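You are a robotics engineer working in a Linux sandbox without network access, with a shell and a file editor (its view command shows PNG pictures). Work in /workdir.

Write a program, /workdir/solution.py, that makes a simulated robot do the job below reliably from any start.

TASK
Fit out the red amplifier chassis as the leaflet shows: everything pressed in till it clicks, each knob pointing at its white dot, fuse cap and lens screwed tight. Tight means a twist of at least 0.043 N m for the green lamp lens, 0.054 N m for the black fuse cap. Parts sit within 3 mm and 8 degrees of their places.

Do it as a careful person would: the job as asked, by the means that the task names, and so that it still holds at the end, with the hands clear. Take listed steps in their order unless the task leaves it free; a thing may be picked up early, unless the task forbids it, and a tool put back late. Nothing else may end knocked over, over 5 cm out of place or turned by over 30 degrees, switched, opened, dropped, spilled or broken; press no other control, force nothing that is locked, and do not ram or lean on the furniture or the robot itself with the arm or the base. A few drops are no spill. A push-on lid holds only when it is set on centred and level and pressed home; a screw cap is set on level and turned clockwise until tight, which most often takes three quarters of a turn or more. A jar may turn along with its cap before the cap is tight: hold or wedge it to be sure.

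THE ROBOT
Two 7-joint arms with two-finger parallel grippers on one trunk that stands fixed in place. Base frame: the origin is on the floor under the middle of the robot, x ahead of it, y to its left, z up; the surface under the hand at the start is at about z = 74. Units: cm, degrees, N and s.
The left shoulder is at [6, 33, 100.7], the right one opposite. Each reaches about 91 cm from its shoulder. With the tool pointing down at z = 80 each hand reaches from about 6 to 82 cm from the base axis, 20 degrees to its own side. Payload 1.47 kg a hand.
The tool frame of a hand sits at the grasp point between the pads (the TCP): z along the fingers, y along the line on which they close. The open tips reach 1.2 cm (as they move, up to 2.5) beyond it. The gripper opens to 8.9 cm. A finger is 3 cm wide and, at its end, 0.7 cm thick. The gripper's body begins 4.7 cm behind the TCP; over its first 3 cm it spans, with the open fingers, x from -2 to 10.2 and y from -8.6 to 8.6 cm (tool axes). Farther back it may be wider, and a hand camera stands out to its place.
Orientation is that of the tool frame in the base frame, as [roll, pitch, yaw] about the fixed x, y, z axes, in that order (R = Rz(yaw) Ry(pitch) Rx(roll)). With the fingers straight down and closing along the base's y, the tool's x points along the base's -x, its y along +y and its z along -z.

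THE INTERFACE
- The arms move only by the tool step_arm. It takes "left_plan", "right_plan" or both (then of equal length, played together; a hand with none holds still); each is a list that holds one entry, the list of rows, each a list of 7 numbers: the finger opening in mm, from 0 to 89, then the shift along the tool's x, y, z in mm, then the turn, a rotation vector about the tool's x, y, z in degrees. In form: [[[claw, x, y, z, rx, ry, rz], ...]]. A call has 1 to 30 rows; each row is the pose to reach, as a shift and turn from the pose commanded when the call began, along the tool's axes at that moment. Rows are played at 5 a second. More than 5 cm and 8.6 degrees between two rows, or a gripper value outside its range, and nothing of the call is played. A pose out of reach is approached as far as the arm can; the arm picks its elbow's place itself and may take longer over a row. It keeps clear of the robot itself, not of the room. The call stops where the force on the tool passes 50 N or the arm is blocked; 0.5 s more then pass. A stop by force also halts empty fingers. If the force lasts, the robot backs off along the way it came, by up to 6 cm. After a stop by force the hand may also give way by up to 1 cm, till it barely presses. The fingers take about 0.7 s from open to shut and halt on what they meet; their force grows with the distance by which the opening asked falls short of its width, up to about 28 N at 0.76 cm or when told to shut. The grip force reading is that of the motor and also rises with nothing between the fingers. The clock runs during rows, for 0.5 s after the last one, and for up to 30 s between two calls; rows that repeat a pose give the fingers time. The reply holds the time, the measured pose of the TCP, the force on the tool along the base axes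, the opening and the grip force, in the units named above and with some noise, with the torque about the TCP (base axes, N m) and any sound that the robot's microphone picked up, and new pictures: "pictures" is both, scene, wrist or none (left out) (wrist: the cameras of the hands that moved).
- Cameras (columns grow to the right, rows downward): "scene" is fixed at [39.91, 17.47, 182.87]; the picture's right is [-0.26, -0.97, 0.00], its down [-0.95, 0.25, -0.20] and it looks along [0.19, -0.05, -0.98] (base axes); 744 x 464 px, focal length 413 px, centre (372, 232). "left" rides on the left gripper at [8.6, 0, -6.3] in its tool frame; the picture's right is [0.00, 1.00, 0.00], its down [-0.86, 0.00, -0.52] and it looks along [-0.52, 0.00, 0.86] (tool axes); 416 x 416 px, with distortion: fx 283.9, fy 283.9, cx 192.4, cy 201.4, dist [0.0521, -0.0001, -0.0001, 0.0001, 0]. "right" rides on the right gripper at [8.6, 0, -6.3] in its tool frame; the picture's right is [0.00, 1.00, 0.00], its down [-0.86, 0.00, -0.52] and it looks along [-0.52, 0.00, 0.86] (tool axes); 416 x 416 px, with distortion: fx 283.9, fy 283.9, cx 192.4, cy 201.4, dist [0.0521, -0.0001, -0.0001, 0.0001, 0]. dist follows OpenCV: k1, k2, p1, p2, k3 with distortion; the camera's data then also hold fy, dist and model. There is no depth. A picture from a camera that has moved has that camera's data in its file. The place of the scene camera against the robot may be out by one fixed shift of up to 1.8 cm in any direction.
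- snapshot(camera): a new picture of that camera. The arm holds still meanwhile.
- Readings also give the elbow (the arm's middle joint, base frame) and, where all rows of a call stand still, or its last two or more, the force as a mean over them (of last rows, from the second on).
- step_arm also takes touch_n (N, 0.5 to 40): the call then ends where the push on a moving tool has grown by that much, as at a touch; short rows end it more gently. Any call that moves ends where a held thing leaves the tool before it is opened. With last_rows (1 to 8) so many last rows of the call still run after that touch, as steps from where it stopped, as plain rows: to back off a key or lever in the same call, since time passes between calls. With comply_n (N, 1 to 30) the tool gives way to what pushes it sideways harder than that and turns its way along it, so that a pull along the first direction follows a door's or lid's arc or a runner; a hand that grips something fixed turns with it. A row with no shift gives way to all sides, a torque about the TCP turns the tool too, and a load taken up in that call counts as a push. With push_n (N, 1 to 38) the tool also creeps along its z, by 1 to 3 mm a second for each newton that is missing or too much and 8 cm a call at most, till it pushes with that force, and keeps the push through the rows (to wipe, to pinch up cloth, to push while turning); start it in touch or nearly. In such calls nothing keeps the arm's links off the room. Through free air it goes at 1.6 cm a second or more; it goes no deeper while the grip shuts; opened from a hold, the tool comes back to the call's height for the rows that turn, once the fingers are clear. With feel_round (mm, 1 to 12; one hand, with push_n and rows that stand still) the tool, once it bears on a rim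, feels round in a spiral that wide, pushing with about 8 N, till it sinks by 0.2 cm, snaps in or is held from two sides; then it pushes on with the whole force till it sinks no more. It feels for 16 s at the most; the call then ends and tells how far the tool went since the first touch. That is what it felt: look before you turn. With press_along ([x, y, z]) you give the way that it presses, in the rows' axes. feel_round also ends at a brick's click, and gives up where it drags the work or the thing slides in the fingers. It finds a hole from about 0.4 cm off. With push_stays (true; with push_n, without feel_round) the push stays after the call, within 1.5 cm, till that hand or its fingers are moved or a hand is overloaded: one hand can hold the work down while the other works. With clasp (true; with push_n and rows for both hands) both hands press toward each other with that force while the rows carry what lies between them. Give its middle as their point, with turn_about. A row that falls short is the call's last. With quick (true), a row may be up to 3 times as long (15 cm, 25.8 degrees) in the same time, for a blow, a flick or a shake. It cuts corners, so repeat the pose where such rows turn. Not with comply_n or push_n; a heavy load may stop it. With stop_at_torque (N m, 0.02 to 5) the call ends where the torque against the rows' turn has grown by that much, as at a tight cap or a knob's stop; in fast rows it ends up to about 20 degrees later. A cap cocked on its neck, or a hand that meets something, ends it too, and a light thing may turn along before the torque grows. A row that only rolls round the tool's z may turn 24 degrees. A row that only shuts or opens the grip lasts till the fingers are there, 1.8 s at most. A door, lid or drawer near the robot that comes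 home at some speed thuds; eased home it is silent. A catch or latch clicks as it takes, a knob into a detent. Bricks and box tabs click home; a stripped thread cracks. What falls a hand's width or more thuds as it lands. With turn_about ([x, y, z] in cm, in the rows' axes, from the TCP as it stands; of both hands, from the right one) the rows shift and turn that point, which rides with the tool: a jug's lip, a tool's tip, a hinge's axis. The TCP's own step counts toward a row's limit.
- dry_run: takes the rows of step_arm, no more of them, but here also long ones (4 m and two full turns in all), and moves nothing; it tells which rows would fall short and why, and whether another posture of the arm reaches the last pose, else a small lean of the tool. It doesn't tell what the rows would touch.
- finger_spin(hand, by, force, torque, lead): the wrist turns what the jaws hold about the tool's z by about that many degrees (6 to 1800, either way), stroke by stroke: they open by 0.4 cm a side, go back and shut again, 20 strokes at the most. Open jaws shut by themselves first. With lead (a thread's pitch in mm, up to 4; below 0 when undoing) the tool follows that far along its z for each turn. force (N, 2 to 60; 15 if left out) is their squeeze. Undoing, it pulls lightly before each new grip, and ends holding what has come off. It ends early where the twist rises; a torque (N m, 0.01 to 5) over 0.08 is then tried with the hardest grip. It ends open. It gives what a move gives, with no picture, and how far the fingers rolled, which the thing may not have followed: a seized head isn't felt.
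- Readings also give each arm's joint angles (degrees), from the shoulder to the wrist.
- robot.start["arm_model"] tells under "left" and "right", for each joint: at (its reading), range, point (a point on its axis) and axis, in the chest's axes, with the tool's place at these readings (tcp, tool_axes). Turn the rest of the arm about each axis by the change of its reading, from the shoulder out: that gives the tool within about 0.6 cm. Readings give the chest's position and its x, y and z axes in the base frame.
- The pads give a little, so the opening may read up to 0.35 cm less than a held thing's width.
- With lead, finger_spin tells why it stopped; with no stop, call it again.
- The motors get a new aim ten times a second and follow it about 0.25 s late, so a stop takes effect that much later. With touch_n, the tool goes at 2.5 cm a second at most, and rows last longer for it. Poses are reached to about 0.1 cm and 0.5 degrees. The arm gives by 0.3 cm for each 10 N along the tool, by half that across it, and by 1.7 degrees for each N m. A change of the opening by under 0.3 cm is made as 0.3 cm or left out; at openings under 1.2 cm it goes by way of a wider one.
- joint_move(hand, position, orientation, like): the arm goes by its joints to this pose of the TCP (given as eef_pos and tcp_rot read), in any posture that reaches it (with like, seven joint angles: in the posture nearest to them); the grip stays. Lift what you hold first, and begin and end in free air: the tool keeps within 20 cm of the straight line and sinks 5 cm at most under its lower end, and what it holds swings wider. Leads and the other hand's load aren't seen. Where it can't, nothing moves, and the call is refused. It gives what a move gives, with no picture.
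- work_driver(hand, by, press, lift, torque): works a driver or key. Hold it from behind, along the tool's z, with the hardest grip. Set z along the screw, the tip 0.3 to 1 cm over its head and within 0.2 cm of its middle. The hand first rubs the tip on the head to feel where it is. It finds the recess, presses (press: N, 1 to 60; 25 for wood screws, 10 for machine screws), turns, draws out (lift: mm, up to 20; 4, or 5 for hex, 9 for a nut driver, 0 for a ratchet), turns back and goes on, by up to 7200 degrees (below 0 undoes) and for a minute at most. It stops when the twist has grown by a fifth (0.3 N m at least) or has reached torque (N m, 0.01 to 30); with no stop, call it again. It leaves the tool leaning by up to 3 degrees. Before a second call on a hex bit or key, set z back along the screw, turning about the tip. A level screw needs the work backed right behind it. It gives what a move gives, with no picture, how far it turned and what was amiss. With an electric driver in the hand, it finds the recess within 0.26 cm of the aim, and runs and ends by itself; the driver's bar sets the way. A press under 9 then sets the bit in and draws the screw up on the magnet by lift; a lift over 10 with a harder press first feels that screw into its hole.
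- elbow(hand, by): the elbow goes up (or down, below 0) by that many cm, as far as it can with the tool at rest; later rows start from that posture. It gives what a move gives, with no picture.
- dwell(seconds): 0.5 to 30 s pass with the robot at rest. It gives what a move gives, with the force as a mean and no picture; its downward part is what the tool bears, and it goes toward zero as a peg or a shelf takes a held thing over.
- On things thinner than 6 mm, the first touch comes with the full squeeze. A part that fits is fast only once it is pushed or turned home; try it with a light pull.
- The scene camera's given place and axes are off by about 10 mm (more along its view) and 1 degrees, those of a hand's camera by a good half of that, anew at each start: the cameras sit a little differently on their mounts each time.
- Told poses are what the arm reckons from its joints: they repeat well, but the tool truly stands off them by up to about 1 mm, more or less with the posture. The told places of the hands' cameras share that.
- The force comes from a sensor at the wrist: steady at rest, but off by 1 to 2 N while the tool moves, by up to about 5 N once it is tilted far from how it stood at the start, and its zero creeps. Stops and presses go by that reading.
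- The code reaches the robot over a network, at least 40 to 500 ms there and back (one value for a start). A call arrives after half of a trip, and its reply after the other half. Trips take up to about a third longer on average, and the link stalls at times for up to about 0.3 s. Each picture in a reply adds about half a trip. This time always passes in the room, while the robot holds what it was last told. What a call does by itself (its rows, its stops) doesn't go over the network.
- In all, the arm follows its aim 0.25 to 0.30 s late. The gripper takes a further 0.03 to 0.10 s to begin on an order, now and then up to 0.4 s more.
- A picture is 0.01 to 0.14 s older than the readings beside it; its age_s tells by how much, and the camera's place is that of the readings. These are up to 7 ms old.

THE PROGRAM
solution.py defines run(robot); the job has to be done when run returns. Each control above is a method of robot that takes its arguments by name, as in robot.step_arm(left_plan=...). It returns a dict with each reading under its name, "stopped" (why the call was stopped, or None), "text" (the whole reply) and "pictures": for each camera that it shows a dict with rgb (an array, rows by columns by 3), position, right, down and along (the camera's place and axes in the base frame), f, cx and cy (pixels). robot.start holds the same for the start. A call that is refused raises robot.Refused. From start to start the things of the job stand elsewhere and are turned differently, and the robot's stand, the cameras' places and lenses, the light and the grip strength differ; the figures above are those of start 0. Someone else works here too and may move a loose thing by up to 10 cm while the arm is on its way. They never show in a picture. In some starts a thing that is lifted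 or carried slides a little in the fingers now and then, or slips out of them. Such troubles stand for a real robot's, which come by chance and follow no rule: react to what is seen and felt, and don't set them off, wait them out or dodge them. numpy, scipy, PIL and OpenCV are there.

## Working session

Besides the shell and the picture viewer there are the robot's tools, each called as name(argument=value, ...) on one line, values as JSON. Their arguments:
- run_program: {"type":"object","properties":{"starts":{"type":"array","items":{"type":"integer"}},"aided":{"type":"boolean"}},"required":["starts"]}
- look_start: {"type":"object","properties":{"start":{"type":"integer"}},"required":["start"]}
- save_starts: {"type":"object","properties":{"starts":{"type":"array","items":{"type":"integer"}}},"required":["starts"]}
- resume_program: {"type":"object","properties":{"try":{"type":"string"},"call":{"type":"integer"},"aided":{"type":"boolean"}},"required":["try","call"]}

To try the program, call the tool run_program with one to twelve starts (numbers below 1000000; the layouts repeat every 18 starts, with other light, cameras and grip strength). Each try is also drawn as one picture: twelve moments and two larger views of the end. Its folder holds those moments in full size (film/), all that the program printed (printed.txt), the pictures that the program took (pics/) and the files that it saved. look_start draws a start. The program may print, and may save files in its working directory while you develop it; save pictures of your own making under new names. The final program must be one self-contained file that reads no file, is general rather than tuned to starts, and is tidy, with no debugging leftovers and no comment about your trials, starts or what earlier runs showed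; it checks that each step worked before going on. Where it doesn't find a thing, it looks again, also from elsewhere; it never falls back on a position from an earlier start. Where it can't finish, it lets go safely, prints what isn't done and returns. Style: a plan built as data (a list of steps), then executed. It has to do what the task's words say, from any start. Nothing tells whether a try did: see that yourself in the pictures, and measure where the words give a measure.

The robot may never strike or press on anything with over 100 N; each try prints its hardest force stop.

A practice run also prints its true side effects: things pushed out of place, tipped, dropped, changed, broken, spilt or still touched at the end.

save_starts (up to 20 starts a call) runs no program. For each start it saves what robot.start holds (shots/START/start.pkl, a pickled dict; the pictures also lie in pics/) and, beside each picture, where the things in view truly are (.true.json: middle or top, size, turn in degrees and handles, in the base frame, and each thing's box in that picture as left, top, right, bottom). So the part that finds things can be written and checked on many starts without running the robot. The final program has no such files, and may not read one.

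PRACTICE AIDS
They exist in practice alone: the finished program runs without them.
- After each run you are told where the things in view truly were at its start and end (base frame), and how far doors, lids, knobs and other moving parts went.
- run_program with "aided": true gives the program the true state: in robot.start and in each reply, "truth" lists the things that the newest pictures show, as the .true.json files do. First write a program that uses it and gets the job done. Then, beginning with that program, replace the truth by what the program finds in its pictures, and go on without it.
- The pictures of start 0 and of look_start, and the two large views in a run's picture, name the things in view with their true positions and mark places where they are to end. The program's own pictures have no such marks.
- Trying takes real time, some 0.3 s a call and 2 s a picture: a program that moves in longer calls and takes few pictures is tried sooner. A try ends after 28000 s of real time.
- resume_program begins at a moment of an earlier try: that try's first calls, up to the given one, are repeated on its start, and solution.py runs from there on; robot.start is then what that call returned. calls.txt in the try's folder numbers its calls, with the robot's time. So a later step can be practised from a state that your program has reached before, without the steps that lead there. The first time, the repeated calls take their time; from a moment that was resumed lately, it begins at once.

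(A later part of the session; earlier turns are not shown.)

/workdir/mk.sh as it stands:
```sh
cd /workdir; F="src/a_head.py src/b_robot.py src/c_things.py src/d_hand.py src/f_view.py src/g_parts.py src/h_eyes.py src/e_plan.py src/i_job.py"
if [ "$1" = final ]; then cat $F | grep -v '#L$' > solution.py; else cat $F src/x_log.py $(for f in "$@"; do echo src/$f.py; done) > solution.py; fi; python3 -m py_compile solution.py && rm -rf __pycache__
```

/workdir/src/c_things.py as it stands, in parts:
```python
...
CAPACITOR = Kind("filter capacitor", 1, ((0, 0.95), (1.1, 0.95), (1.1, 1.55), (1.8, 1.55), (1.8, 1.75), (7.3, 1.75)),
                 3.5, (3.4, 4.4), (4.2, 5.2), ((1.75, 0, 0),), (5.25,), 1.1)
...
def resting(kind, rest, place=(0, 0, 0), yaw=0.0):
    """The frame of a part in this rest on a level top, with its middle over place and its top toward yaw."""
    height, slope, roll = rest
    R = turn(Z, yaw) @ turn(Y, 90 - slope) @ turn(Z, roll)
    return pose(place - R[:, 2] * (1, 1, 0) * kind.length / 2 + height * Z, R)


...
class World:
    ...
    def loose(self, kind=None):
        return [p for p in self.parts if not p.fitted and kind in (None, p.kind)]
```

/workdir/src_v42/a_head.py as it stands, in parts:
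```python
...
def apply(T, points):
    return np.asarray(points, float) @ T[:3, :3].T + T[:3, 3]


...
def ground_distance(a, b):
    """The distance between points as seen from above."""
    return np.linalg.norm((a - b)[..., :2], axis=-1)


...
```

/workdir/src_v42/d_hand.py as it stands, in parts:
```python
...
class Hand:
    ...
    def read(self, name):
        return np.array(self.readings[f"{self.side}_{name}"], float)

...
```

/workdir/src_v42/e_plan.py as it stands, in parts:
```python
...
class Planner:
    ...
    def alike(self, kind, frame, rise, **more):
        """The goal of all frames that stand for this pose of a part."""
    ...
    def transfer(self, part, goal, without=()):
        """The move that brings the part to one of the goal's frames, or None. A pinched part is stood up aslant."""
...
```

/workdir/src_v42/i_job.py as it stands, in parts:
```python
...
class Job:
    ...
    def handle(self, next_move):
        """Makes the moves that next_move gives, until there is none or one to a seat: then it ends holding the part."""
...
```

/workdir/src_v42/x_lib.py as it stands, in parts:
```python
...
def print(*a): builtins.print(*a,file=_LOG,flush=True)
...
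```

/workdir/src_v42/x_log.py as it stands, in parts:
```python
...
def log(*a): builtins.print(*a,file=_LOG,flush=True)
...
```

View /workdir/pics/m.png

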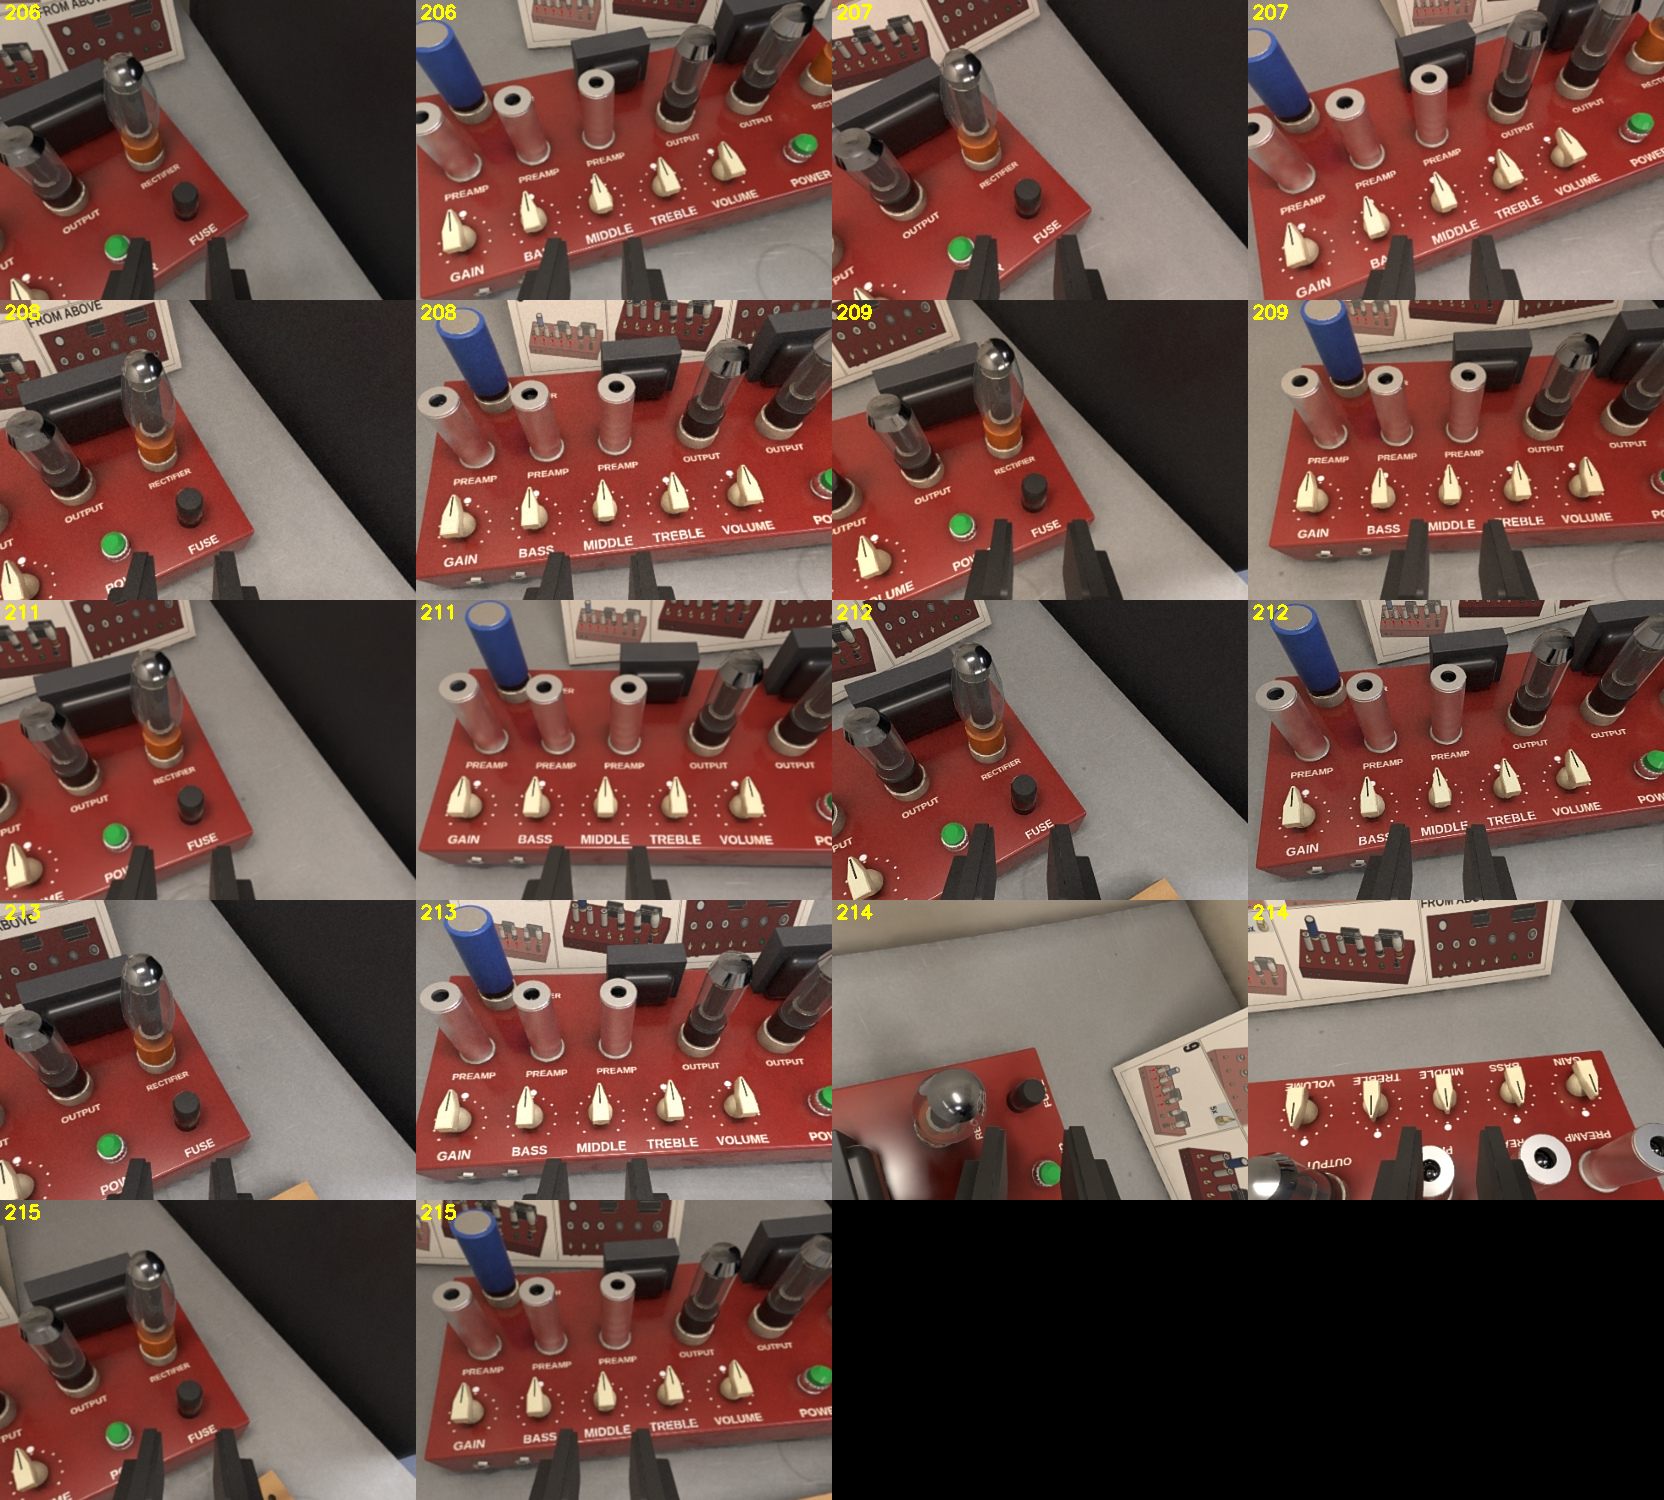

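View /workdir/runs/044_start214/film.png

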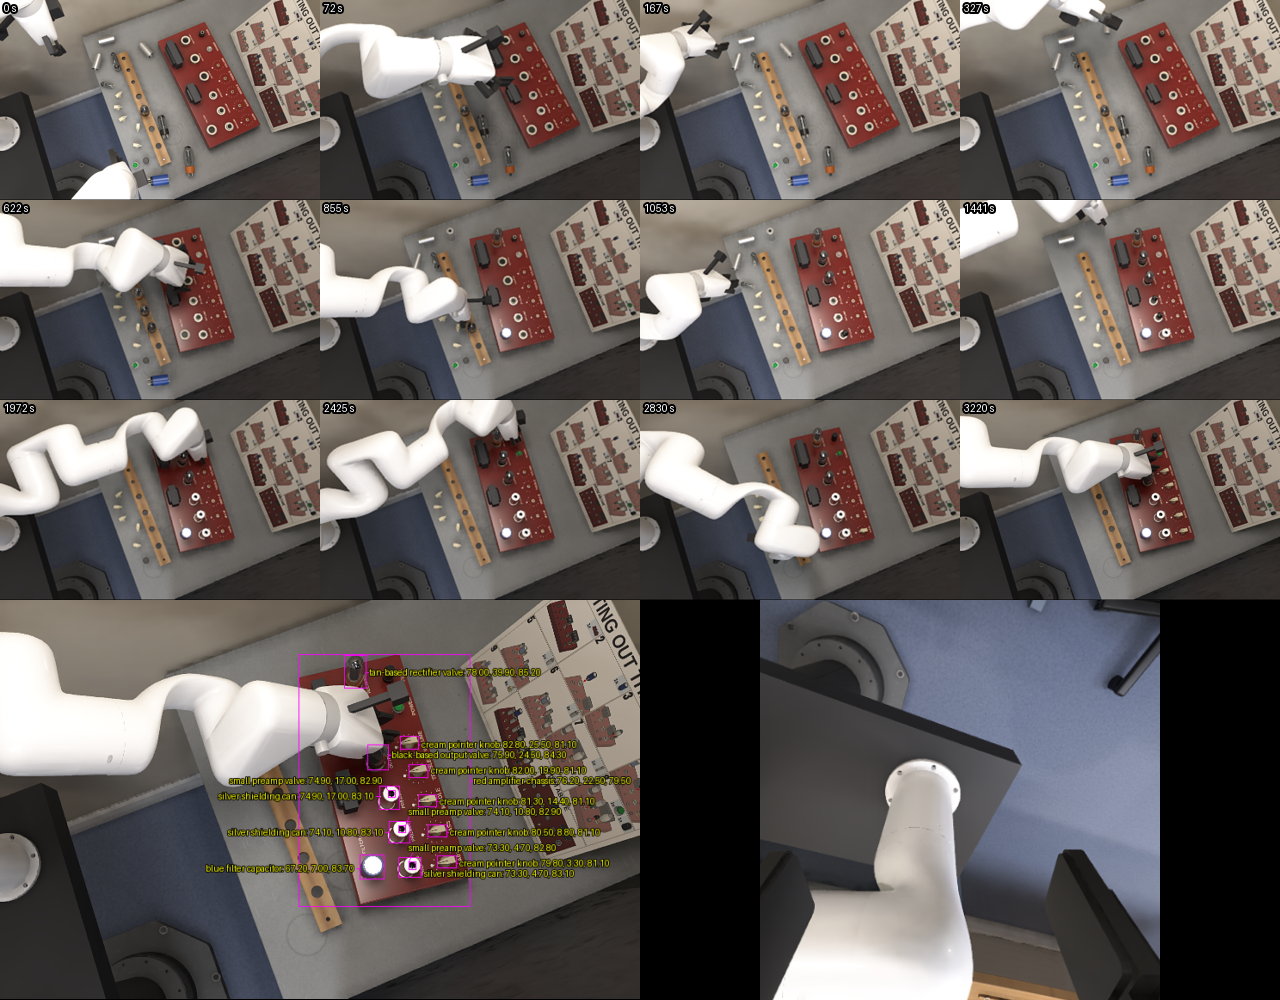

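```bash
cd /workdir && cat > w36.py <<'EOF'
import glob,re
for d in sorted(glob.glob('runs/04[24]_start*')):
    C=[l.split() for l in open(d+'/calls.txt') if l.strip()]; runs=[];n=0;first=None
    for c in C:
        if c[3]=='snapshot':
            n+=1; first=first or c
        elif c[3]=='step_arm' and n:
            if n>=9: runs.append((int(first[0]),float(first[1]),n))
            n=0; first=None
    if n>=9: runs.append((int(first[0]),float(first[1]),n))
    print(d[5:],len(C),runs)
EOF
python3 w36.py; sh mk.sh x_one
```

```text
042_start206 1460 [(7, 12.1, 10), (48, 70.1, 23), (571, 832.4, 26), (1418, 2256.7, 15)]
042_start207 1537 [(7, 15.0, 10), (48, 90.3, 13), (91, 157.6, 9), (716, 1245.3, 26), (1495, 2787.0, 15)]
042_start208 1616 [(7, 13.5, 10), (45, 73.3, 25), (354, 574.1, 28), (1574, 2727.9, 15)]
042_start209 1503 [(7, 16.2, 10), (55, 105.6, 21), (760, 1395.0, 28), (1461, 2845.1, 15)]
042_start210 847 [(10, 17.5, 10), (53, 79.9, 19), (189, 314.4, 19), (339, 595.7, 17), (534, 999.3, 39), (692, 1248.7, 39)]
042_start211 1422 [(9, 18.7, 10), (53, 94.2, 13), (102, 178.1, 12), (1380, 2627.6, 15)]
044_start212 1442 [(7, 13.3, 10), (51, 87.2, 19), (1399, 2480.5, 15)]
044_start213 1451 [(7, 12.8, 10), (47, 71.5, 22), (1409, 2244.2, 15)]
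044_start214 1942 [(7, 14.4, 10), (49, 77.6, 17), (151, 249.0, 20), (1892, 3152.4, 15)]
044_start215 1472 [(7, 14.8, 10), (48, 79.3, 21), (130, 217.6, 10), (675, 1070.1, 28), (1430, 2463.7, 15)]
```

resume_program(try="042_start210", call=202, aided=false)

```text
start 210: the program ran to its end; ended at 671 s after 231 calls; force stops 0; side effects: none; picture: runs/045_start210/film.png
truly, at the start (base frame, cm): red amplifier chassis middle [74.6, 5.3, 79.5], turned -105.0 degrees; white cartridge fuse middle [52.5, -8.0, 75.6], turned -90.0 degrees; small preamp valve middle [63.3, 33.4, 75.0], turned 146.0 degrees; silver shielding can middle [42.3, 45.8, 75.3], turned -42.0 degrees; small preamp valve middle [52.5, 28.3, 77.7], turned -90.0 degrees; silver shielding can middle [43.2, 24.7, 75.3], turned -141.0 degrees; small preamp valve middle [68.5, 31.7, 75.0], turned -73.0 degrees; silver shielding can middle [47.9, 45.7, 75.3], turned 54.0 degrees; black-based output valve middle [52.5, 17.0, 78.8], turned -90.0 degrees; black-based output valve middle [52.5, 10.4, 78.8], turned -90.0 degrees; tan-based rectifier valve middle [41.5, 31.1, 75.8], turned -86.0 degrees; blue filter capacitor middle [49.2, -14.9, 75.7], turned -160.0 degrees; cream pointer knob middle [48.0, 20.8, 75.0], turned 147.0 degrees; cream pointer knob middle [45.1, 15.5, 75.0], turned -107.0 degrees; cream pointer knob middle [45.5, 11.4, 75.0], turned -82.0 degrees; cream pointer knob middle [46.0, 5.8, 75.0], turned -64.0 degrees
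truly, at the end (base frame, cm): red amplifier chassis middle [74.6, 5.3, 79.5], turned -105.0 degrees; small preamp valve middle [63.3, 33.4, 75.0], turned 146.0 degrees; silver shielding can middle [42.3, 45.8, 75.3], turned -42.0 degrees; small preamp valve middle [68.5, 31.7, 75.0], turned -73.0 degrees; silver shielding can middle [47.9, 45.7, 75.3], turned 54.0 degrees; black-based output valve middle [52.5, 17.0, 78.8], turned -90.0 degrees; black-based output valve middle [52.5, 10.4, 78.8], turned -90.0 degrees; tan-based rectifier valve middle [41.5, 31.1, 75.8], turned -86.0 degrees; blue filter capacitor middle [85.5, 19.4, 83.7], turned 108.0 degrees; cream pointer knob middle [45.1, 15.5, 75.0], turned -107.0 degrees; cream pointer knob middle [45.5, 11.4, 75.0], turned -82.0 degrees; cream pointer knob middle [46.0, 5.8, 75.0], turned -64.0 degrees; cream pointer knob middle [46.7, -0.9, 75.0], turned 176.0 degrees; green lamp lens middle [46.0, -5.8, 74.8], turned 46.0 degrees; black fuse cap middle [42.2, -12.1, 75.2], turned -122.0 degrees; amplifier leaflet middle [104.7, 22.2, 87.3], turned -89.0 degrees
first step done
```

```bash
cd /workdir && cp final_v42.py solution.py && grep -v 'refused\|push \[' runs/045_start210/log.txt | cut -c1-200
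```

```text
overview 0.87 0.8
mount [-0.4   0.23  0.88] [ 0.15 -0.55 -0.  ] chassis [74.46  5.15 74.12] -104.95 
bench [52.45 -8.15 74.12] -0.11
   found 18 weakest [('rectifier valve', 0.91, '#25 err '), ('knob', 0.85, '#25 err ')]
   found 0 weakest []
   ends before 0.27
   ends shielding can 0.51 #28
   ends before 0.36
   ends shielding can 0.36 #29
   ends before 0
    no way [-15.4 -91.7 102.8 145.  146.   21.8 -35.7] [-19. -85. 105. 147. 154.  23. -41.] False
    no way [-16.7 -72.7  92.8 146.9 146.8  22.  -62.5] [-23. -69. 102. 145. 169.  18. -71.] False
    no way [-56.5 -51.2 114.9 112.  129.8 -19.6 -24.6] [-34. -56. 110. 128. 152.  -9. -39.] False
   ends fuse cap 0.75 #30
   ends before -0.12
   ends shielding can -0.42 #31
  chassis (array([ 0.01, -0.03]), np.float64(0.07)) 
needs [-0.15 -0.15 -0.15 -0.15 -0.15 -0.15 -0.15 -0.15 -0.15 -0.15 -0.15 -0.15 -0.15 -0.15 -0.15 -0.15 -0.15 -0.15]
  confirm 1.1 [-0.04  0.  ] 0.0 #34 err 
== filter capacitor [ 50.2  -14.65  75.87] l 64 -> seat [85.38 19.31 80.12] 
  last look 1.18 [0.02 0.34]
  confirm 1.11 [0.02 0.  ] 0.0 #35 err 
  grip short t 593.6 [51.02, -14.38, 77.98] F [0.3, -0.4, 0.5] T [0.02, 0.02, -0.02] gap 3.37 23.3 
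  held #36 err 
  touch [0.01 0.05 0.96] t 614.2 [84.18, 21.09, 85.57] F [0.8, -0.5, 0.6] T [0.03, -0.02, 0.01] gap 3.37 22.9 the force on the tool changed by as much as was as
  feel [-0.48  0.7   0.35] t 643.1 [83.75, 21.8, 84.95] F [1.1, -0.5, 1.3] T [-0.03, -0.03, -0.06] gap 3.37 23.2 it sank and bears again, or is held from two sides
    heard  snap
  inspect #37 0.4 [0.3 0. ]
  RESULT filter capacitor #37 err  real 519s
```

```bash
cd /workdir && cat > w37.py <<'EOF'
import glob,re,cv2,numpy as np
rows=[]
for run,call in (('042_start206',571),('042_start207',716),('042_start208',354),('042_start209',760),('044_start215',675)):
    C=[l.split() for l in open(f'runs/{run}/calls.txt') if l.strip()]
    fs=sorted(glob.glob(f'runs/{run}/pics/*_left.png'),key=lambda f:int(re.findall(r'(\d+)_left',f)[0])); S=[int(c[0]) for c in C if c[3]=='snapshot']
    fs=fs[len(fs)-len(S):]; k=S.index(call); ims=[]
    for j in range(k-5,k+1):
        im=cv2.resize(cv2.imread(fs[j]),(280,280),interpolation=cv2.INTER_AREA); cv2.putText(im,f'{run[-3:]} c{S[j]}',(4,18),0,0.6,(0,255,255),2); ims.append(im)
    rows.append(np.hstack(ims)); print(run,' '.join(f'{c[0]}:{c[3][:2]}({float(c[1])-float(p[1]):.1f})' for p,c in zip(C,C[1:]) if S[k-3]<=int(c[0])<=call))
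cv2.imwrite('pics/m.png',np.vstack(rows))
EOF
python3 w37.py
```

```text
042_start206 546:sn(0.1) 547:jo(2.5) 548:jo(2.0) 549:jo(2.1) 550:jo(2.2) 551:dw(1.4) 552:sn(0.1) 553:st(2.7) 554:jo(2.7) 555:jo(2.5) 556:dw(1.4) 557:sn(0.1) 558:st(1.0) 559:st(2.6) 560:st(1.9) 561:st(1.6) 562:st(1.4) 563:st(1.5) 564:jo(1.6) 565:dw(1.1) 566:st(1.7) 567:st(2.2) 568:st(2.2) 569:jo(2.1) 570:dw(1.5) 571:sn(0.0)
042_start207 696:sn(0.4) 697:st(1.4) 698:st(2.7) 699:st(2.1) 700:st(1.6) 701:dw(1.4) 702:st(2.0) 703:st(2.5) 704:st(2.2) 705:jo(1.5) 706:jo(2.3) 707:jo(2.3) 708:dw(1.7) 709:sn(0.4) 710:jo(2.6) 711:dw(1.7) 712:sn(0.4) 713:st(3.3) 714:jo(1.6) 715:dw(1.6) 716:sn(0.4)
042_start208 331:sn(0.2) 332:jo(2.4) 333:jo(2.0) 334:dw(1.5) 335:sn(0.3) 336:st(2.4) 337:jo(1.8) 338:dw(1.5) 339:sn(0.2) 340:st(1.4) 341:st(2.4) 342:st(2.0) 343:st(1.8) 344:st(1.6) 345:st(1.4) 346:jo(1.6) 347:jo(0.8) 348:dw(1.3) 349:st(1.7) 350:st(2.6) 351:st(2.1) 352:jo(2.0) 353:dw(1.5) 354:sn(0.3)
042_start209 739:sn(0.4) 740:jo(2.6) 741:jo(2.1) 742:dw(1.8) 743:sn(0.4) 744:st(3.1) 745:jo(2.9) 746:jo(2.8) 747:dw(1.7) 748:sn(0.5) 749:st(1.5) 750:st(2.8) 751:st(2.3) 752:st(2.0) 753:dw(1.5) 754:st(1.9) 755:st(2.8) 756:st(2.2) 757:st(2.4) 758:jo(2.1) 759:dw(1.7) 760:sn(0.4)
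044_start215 659:sn(0.3) 660:jo(4.1) 661:jo(2.1) 662:dw(1.6) 663:sn(0.2) 664:jo(2.5) 665:jo(1.3) 666:dw(1.5) 667:sn(0.2) 668:dw(1.5) 669:st(1.8) 670:st(2.4) 671:st(2.1) 672:jo(1.6) 673:jo(1.5) 674:dw(1.6) 675:sn(0.2)
```

View /workdir/pics/m.png

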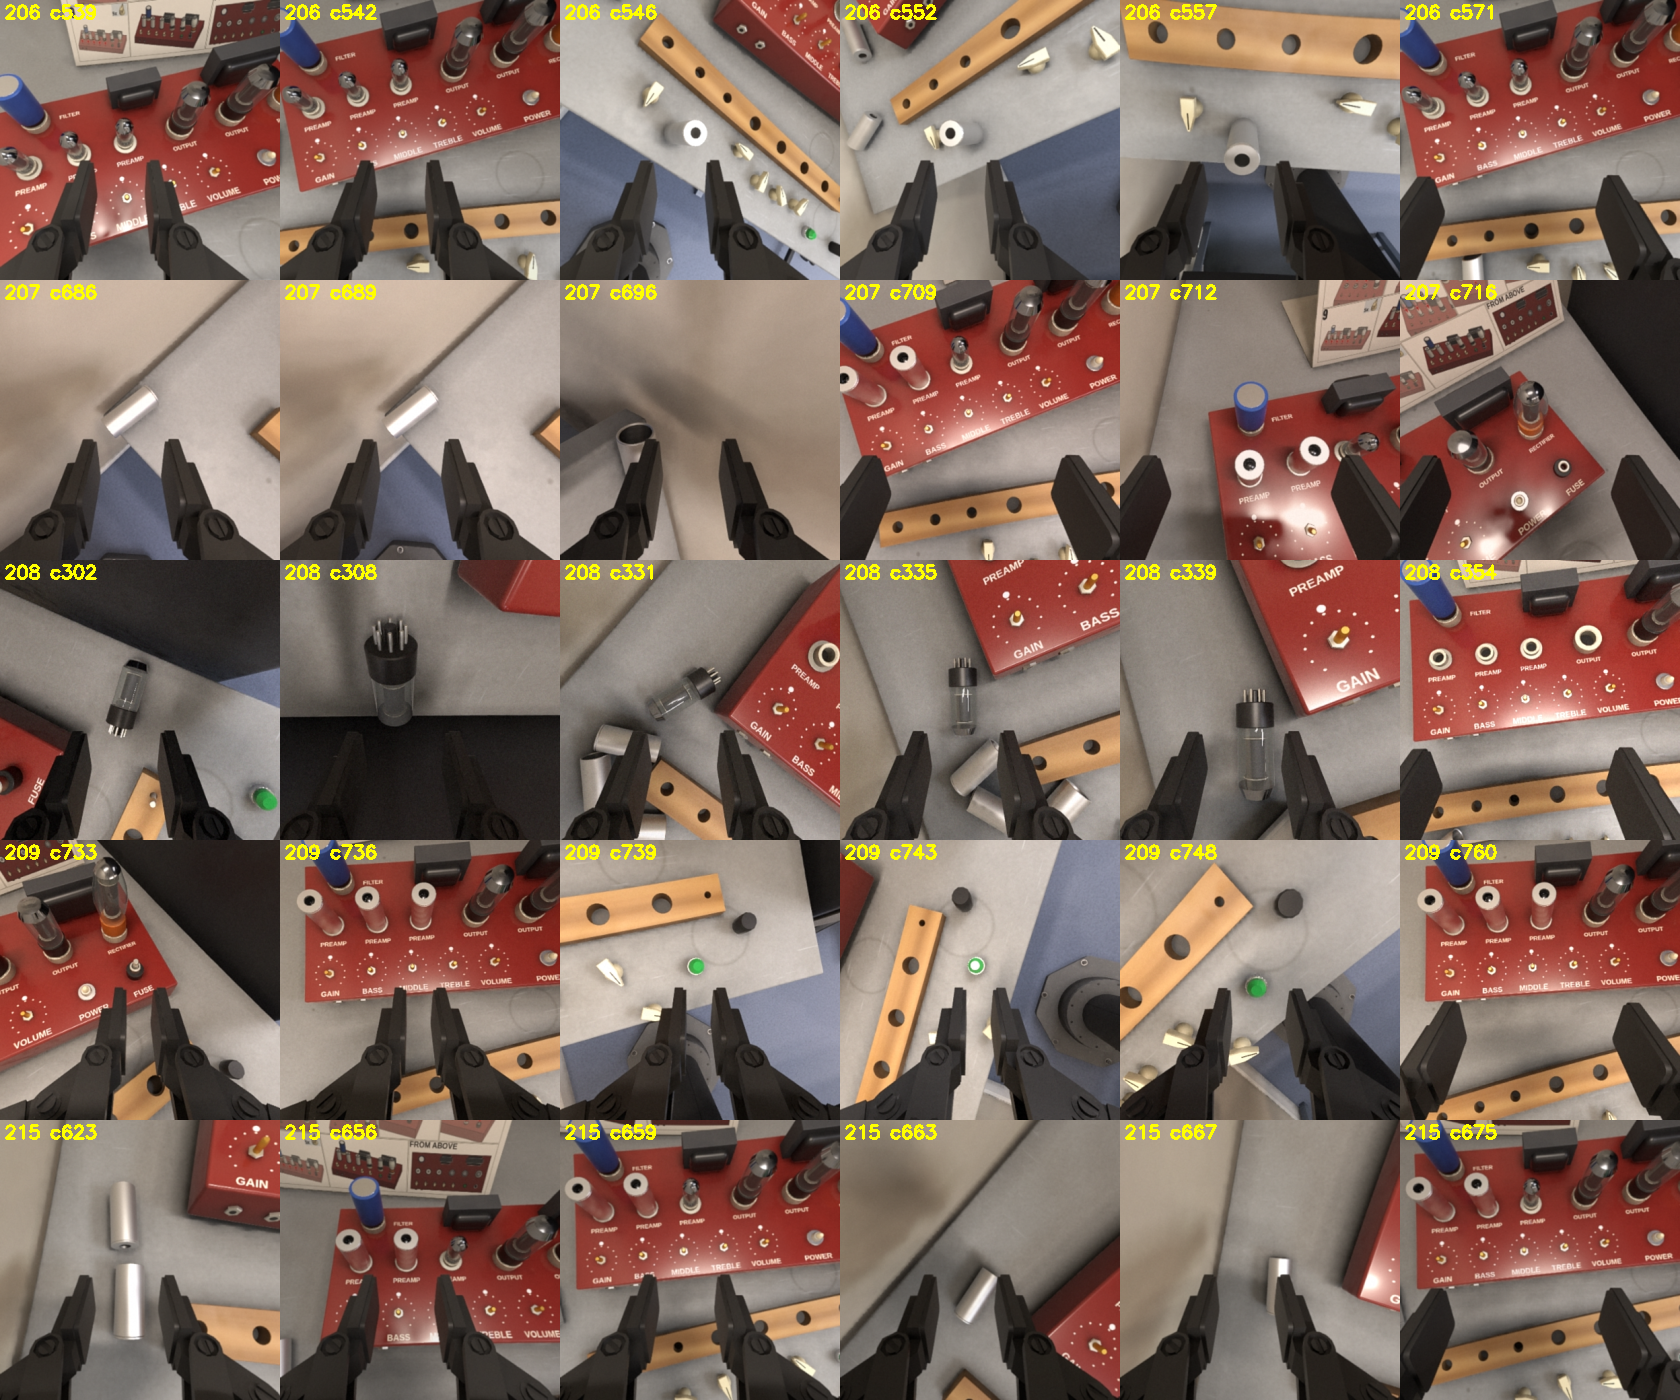

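```bash
cd /workdir && cat > src/x_two.py <<'EOF'

class Enough(Exception): pass
_fit=Job.fit
def fit(self,step):
    if not hasattr(self,'laid'):
        self.laid=True
        W,PL=self.world,self.planner; p=W.loose(CAPACITOR)[0]; at=apply(W.bench,(0.4,-13.1,0))
        F=resting(CAPACITOR,CAPACITOR.rests[0],at,17)
        def nm():
            if ground_distance(p.middle,at)<1: return None
            W.wary=False
            m=PL.transfer(p,PL.alike(CAPACITOR,F,5.0))
            if m is None: log('cannot lay'); raise Enough
            return m
        self.handle(nm); W.left.clear(); W.wary=True; log('LAID')
    _fit(self,step); raise Enough
Job.fit=fit
_run=run
def run(robot):
    try: _run(robot)
    except Enough: print('experiment over')
EOF
sh mk.sh x_two
```

```text
(no output)
```

resume_program(try="042_start210", call=202, aided=false)

```text
start 210: the program ran to its end; ended at 913 s after 400 calls; force stops 0; side effects: none; picture: runs/046_start210/film.png
truly, at the start (base frame, cm): red amplifier chassis middle [74.6, 5.3, 79.5], turned -105.0 degrees; white cartridge fuse middle [52.5, -8.0, 75.6], turned -90.0 degrees; small preamp valve middle [63.3, 33.4, 75.0], turned 146.0 degrees; silver shielding can middle [42.3, 45.8, 75.3], turned -42.0 degrees; small preamp valve middle [52.5, 28.3, 77.7], turned -90.0 degrees; silver shielding can middle [43.2, 24.7, 75.3], turned -141.0 degrees; small preamp valve middle [68.5, 31.7, 75.0], turned -73.0 degrees; silver shielding can middle [47.9, 45.7, 75.3], turned 54.0 degrees; black-based output valve middle [52.5, 17.0, 78.8], turned -90.0 degrees; black-based output valve middle [52.5, 10.4, 78.8], turned -90.0 degrees; tan-based rectifier valve middle [41.5, 31.1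, 75.8], turned -86.0 degrees; blue filter capacitor middle [49.2, -14.9, 75.7], turned -160.0 degrees; cream pointer knob middle [48.0, 20.8, 75.0], turned 147.0 degrees; cream pointer knob middle [45.1, 15.5, 75.0], turned -107.0 degrees; cream pointer knob middle [45.5, 11.4, 75.0], turned -82.0 degrees; cream pointer knob middle [46.0, 5.8, 75.0], turned -64.0 degrees
truly, at the end (base frame, cm): red amplifier chassis middle [74.6, 5.3, 79.5], turned -105.0 degrees; small preamp valve middle [63.3, 33.4, 75.0], turned 146.0 degrees; silver shielding can middle [42.3, 45.8, 75.3], turned -42.0 degrees; small preamp valve middle [68.5, 31.7, 75.0], turned -73.0 degrees; silver shielding can middle [47.9, 45.7, 75.3], turned 54.0 degrees; black-based output valve middle [52.5, 10.4, 78.8], turned -90.0 degrees; tan-based rectifier valve middle [41.5, 31.1, 75.8], turned -86.0 degrees; blue filter capacitor middle [85.5, 19.5, 83.7], turned -114.0 degrees; cream pointer knob middle [45.5, 11.4, 75.0], turned -82.0 degrees; cream pointer knob middle [46.0, 5.8, 75.0], turned -64.0 degrees; cream pointer knob middle [46.7, -0.9, 75.0], turned 176.0 degrees; green lamp lens middle [46.0, -5.8, 74.8], turned 46.0 degrees; black fuse cap middle [42.2, -12.1, 75.2], turned -122.0 degrees; amplifier leaflet middle [104.7, 22.2, 87.3], turned -89.0 degrees
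experiment over
```

```bash
cd /workdir && cp final_v42.py solution.py && grep -v 'refused\|push \[' runs/046_start210/log.txt | cut -c1-200 | tail -40
```

```text
   ends before -0.11
   ends shielding can -0.38 #31
  confirm 1.15 [-0.04 -0.02] 0.0 #33 err 
== filter capacitor [ 50.2  -14.65  75.84] l 90w -> bench [ 49.37 -22.3   75.84] 
  last look 0.11 [0.27 3.42]
  confirm 0.14 [1.22 1.4 ] 4.2 #36 err 
TROUBLE the filter capacitor is not where it was
  then t 588.6 [47.19, -11.11, 87.77] F [0.4, -0.3, -0.1] T [0.03, 0.03, -0.01] gap 4.95 0.0 
      #37
  chassis (array([-0.01,  0.02]), np.float64(0.03)) 
   found 18 weakest [('rectifier valve', 0.94, '#53 err '), ('knob', 0.86, '#53 err ')]
   found 0 weakest []
   ends before 0.23
   ends shielding can 0.51 #56
   ends before 0.22
   ends shielding can 0.38 #58
   ends before 0
   ends fuse cap 0.75 #59
   ends before -0.11
    no way [ -13.   -67.6   57.4  142.7 -130.6  -38.7 -131.7] [ -27.  -88.   95.  144. -142.  -38. -132.] False
   ends shielding can -0.35 #60
  chassis (array([-0.01, -0.01]), np.float64(0.08)) 
needs [-0.15 -0.15 -0.15 -0.15 -0.15 -0.15 -0.15 -0.15 -0.15 -0.15 -0.15 -0.15 -0.15 -0.15 -0.15 -0.15 -0.15 -0.15]
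  confirm 1.11 [-0.02 -0.02] 0.0 #63 err 
== filter capacitor [ 57.1  -16.88  75.84] l 90t-16 -> bench [69.66 41.32 75.84] 
  last look 1.16 [0.06 0.  ]
  confirm 1.1 [-0.02 -0.02] 0.0 #64 err 
  grip short t 813.2 [57.4, -16.3, 77.58] F [0.2, -0.5, 0.4] T [0.01, 0.03, 0.01] gap 3.46 25.0 
  held #65 err 
  touch [ 0.05 -0.03  0.02] t 834.6 [65.58, 40.77, 77.65] F [0.4, -0.1, 0.5] T [0.03, -0.02, 0.01] gap 3.46 24.7 the force on the tool changed by as much as was as
  confirm 0.97 [ 0.08 -0.64] 0.0 #67 err 
== filter capacitor [66.12 40.21 75.84] l 45 -> seat [85.4  19.31 80.09] 
  last look 1.14 [0.09 1.03]
  confirm 0.99 [0.04 0.  ] 0.7 #68 err 
  grip short t 863.0 [64.94, 40.04, 77.13] F [0.2, -0.6, 0.0] T [0.03, 0.01, 0.07] gap 3.37 23.5 
  held #69 err 
  touch [-0.06  0.01  0.84] t 882.9 [84.07, 19.53, 85.81] F [-1.0, -0.1, 0.1] T [0.07, 0.06, 0.07] gap 3.37 23.3 the force on the tool changed by as much as was as
    heard  snap
  inspect #70 0.42 [0.16 0.  ]
  RESULT filter capacitor #70 err  real 816s
```

```bash
cd /workdir && python3 - <<'EOF'
s=open('src/x_two.py').read()
s=s.replace("        self.laid=True\n","").replace("W.left.clear(); W.wary=True;","self.laid=True; W.left.clear(); W.wary=True;")
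open('src/x_two.py','w').write(s)
EOF
sh mk.sh x_two
```

```text
(no output)
```

resume_program(try="042_start210", call=202, aided=false)

```text
start 210: the program ran to its end; ended at 927 s after 412 calls; force stops 0; side effects: none; picture: runs/047_start210/film.png
truly, at the start (base frame, cm): red amplifier chassis middle [74.6, 5.3, 79.5], turned -105.0 degrees; white cartridge fuse middle [52.5, -8.0, 75.6], turned -90.0 degrees; small preamp valve middle [63.3, 33.4, 75.0], turned 146.0 degrees; silver shielding can middle [42.3, 45.8, 75.3], turned -42.0 degrees; small preamp valve middle [52.5, 28.3, 77.7], turned -90.0 degrees; silver shielding can middle [43.2, 24.7, 75.3], turned -141.0 degrees; small preamp valve middle [68.5, 31.7, 75.0], turned -73.0 degrees; silver shielding can middle [47.9, 45.7, 75.3], turned 54.0 degrees; black-based output valve middle [52.5, 17.0, 78.8], turned -90.0 degrees; black-based output valve middle [52.5, 10.4, 78.8], turned -90.0 degrees; tan-based rectifier valve middle [41.5, 31.1, 75.8], turned -86.0 degrees; blue filter capacitor middle [49.2, -14.9, 75.7], turned -160.0 degrees; cream pointer knob middle [48.0, 20.8, 75.0], turned 147.0 degrees; cream pointer knob middle [45.1, 15.5, 75.0], turned -107.0 degrees; cream pointer knob middle [45.5, 11.4, 75.0], turned -82.0 degrees; cream pointer knob middle [46.0, 5.8, 75.0], turned -64.0 degrees
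truly, at the end (base frame, cm): red amplifier chassis middle [74.6, 5.3, 79.5], turned -105.0 degrees; small preamp valve middle [63.3, 33.4, 75.0], turned 146.0 degrees; silver shielding can middle [42.3, 45.8, 75.3], turned -42.0 degrees; small preamp valve middle [68.5, 31.7, 75.0], turned -73.0 degrees; silver shielding can middle [47.9, 45.7, 75.3], turned 54.0 degrees; black-based output valve middle [52.5, 10.4, 78.8], turned -90.0 degrees; tan-based rectifier valve middle [41.5, 31.1, 75.8], turned -86.0 degrees; blue filter capacitor middle [85.5, 19.5, 83.7], turned -87.0 degrees; cream pointer knob middle [45.5, 11.4, 75.0], turned -82.0 degrees; cream pointer knob middle [46.0, 5.8, 75.0], turned -64.0 degrees; cream pointer knob middle [46.7, -0.9, 75.0], turned 176.0 degrees; green lamp lens middle [46.0, -5.8, 74.8], turned 46.0 degrees; black fuse cap middle [42.2, -12.1, 75.2], turned -122.0 degrees; amplifier leaflet middle [104.7, 22.2, 87.3], turned -89.0 degrees
experiment over
```

```bash
cd /workdir && cp final_v42.py solution.py && grep -v 'refused\|push \[\|ends' runs/047_start210/log.txt | cut -c1-200 | tail -40
```

```text
   found 0 weakest []
  confirm 1.16 [0. 0.] 0.3 #36 err 
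== filter capacitor [ 50.22 -14.64  75.87] l 90w -> bench [ 49.33 -22.31  75.87] 
  last look 0.11 [0.44 2.74]
  confirm 0.14 [1.16 1.54] 8.3 #39 err 
TROUBLE the filter capacitor is not where it was
  then t 585.9 [47.22, -11.08, 87.83] F [0.1, -0.3, 0.1] T [0.04, 0.0, 0.01] gap 4.29 0.0 
      #40
  chassis (array([-0.01,  0.02]), np.float64(0.05)) 
   found 18 weakest [('rectifier valve', 0.92, '#56 err '), ('knob', 0.84, '#56 err ')]
   found 0 weakest []
    no way [-14.7 -84.2 100.8 148.9 147.4  14.5 -37. ] [-19. -84. 105. 147. 155.  23. -43.] False
    no way [-15.6 -51.9  82.1 143.3 141.7   3.1 -54.8] [-23. -69. 102. 145. 169.  18. -71.] False
  confirm 1.12 [-0.02 -0.02] 0.0 #64 err 
== filter capacitor [ 57.07 -16.87  75.87] l 90wt-8 -> bench [ 49.33 -22.31  75.87] 
  last look 0.87 [0.07 0.  ]
  confirm 1.09 [0.02 0.02] 0.0 #65 err 
  grip short t 765.5 [57.52, -16.34, 77.93] F [0.1, -0.3, 0.0] T [0.06, 0.02, 0.01] gap 3.43 24.5 
  held #66 err 
  touch [-0.06  0.03 -0.  ] t 782.1 [52.98, -19.96, 77.63] F [0.5, -0.9, 0.3] T [0.07, -0.06, 0.02] gap 3.43 24.9 the force on the tool changed by as much as was as
LAID
  chassis (array([-0.02,  0.  ]), np.float64(0.06)) 
needs [-0.15 -0.15 -0.15 -0.15 -0.15 -0.15 -0.15 -0.15 -0.15 -0.15 -0.15 -0.15 -0.15 -0.15 -0.15 -0.15 -0.15 -0.15]
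  confirm 1.12 [ 0.22 -0.7 ] 0.7 #69 err 
== filter capacitor [ 53.04 -21.95  75.87] l 64wt-33 -> bench [69.67 41.3  75.87] 
  last look 1.0 [0.06 0.  ]
  confirm 1.08 [0.02 0.02] 0.3 #70 err 
  grip short t 829.5 [54.05, -20.22, 78.13] F [0.0, -0.9, 0.0] T [0.01, 0.03, -0.04] gap 3.43 24.2 
  held #71 err 
  touch [-0.01  0.06  0.11] t 849.5 [64.64, 40.68, 78.63] F [0.2, -0.1, 0.5] T [0.0, 0.04, 0.02] gap 3.4 23.4 the force on the tool changed by as much as was as
  confirm 0.99 [ 0.16 -0.22] 1.0 #73 err 
== filter capacitor [66.21 40.61 75.87] l 45 -> seat [85.38 19.31 80.12] 
  last look 1.11 [0.07 0.34]
  confirm 1.0 [0.02 0.  ] 0.0 #74 err 
  grip short t 877.1 [64.96, 40.51, 77.14] F [0.3, -0.7, 0.1] T [0.08, 0.04, 0.12] gap 3.43 23.9 
  held #75 err 
  touch [-0.08  0.05  0.91] t 896.3 [84.03, 19.57, 85.95] F [0.8, 0.4, -0.7] T [0.16, 0.0, 0.11] gap 3.43 22.9 the force on the tool changed by as much as was as
    heard  snap
  inspect #76 0.45 [0.22 0.  ]
  RESULT filter capacitor #76 err  real 786s
```

```bash
cd /workdir && cmp solution.py runs/044_start215/solution.py && echo "same as last batch" && python3 -m py_compile solution.py && rm -rf __pycache__; wc -l solution.py; grep -nE '#L|open\(|pickle|truth|Enough|[^.]log\(|note\(' solution.py; grep -n 'print(' solution.py
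```

```text
same as last batch
2285 solution.py
2282:        print(f"Stopped: {mishap}. Not done: {', '.join(step.name for step in PLAN if step not in job.done)}.")
```

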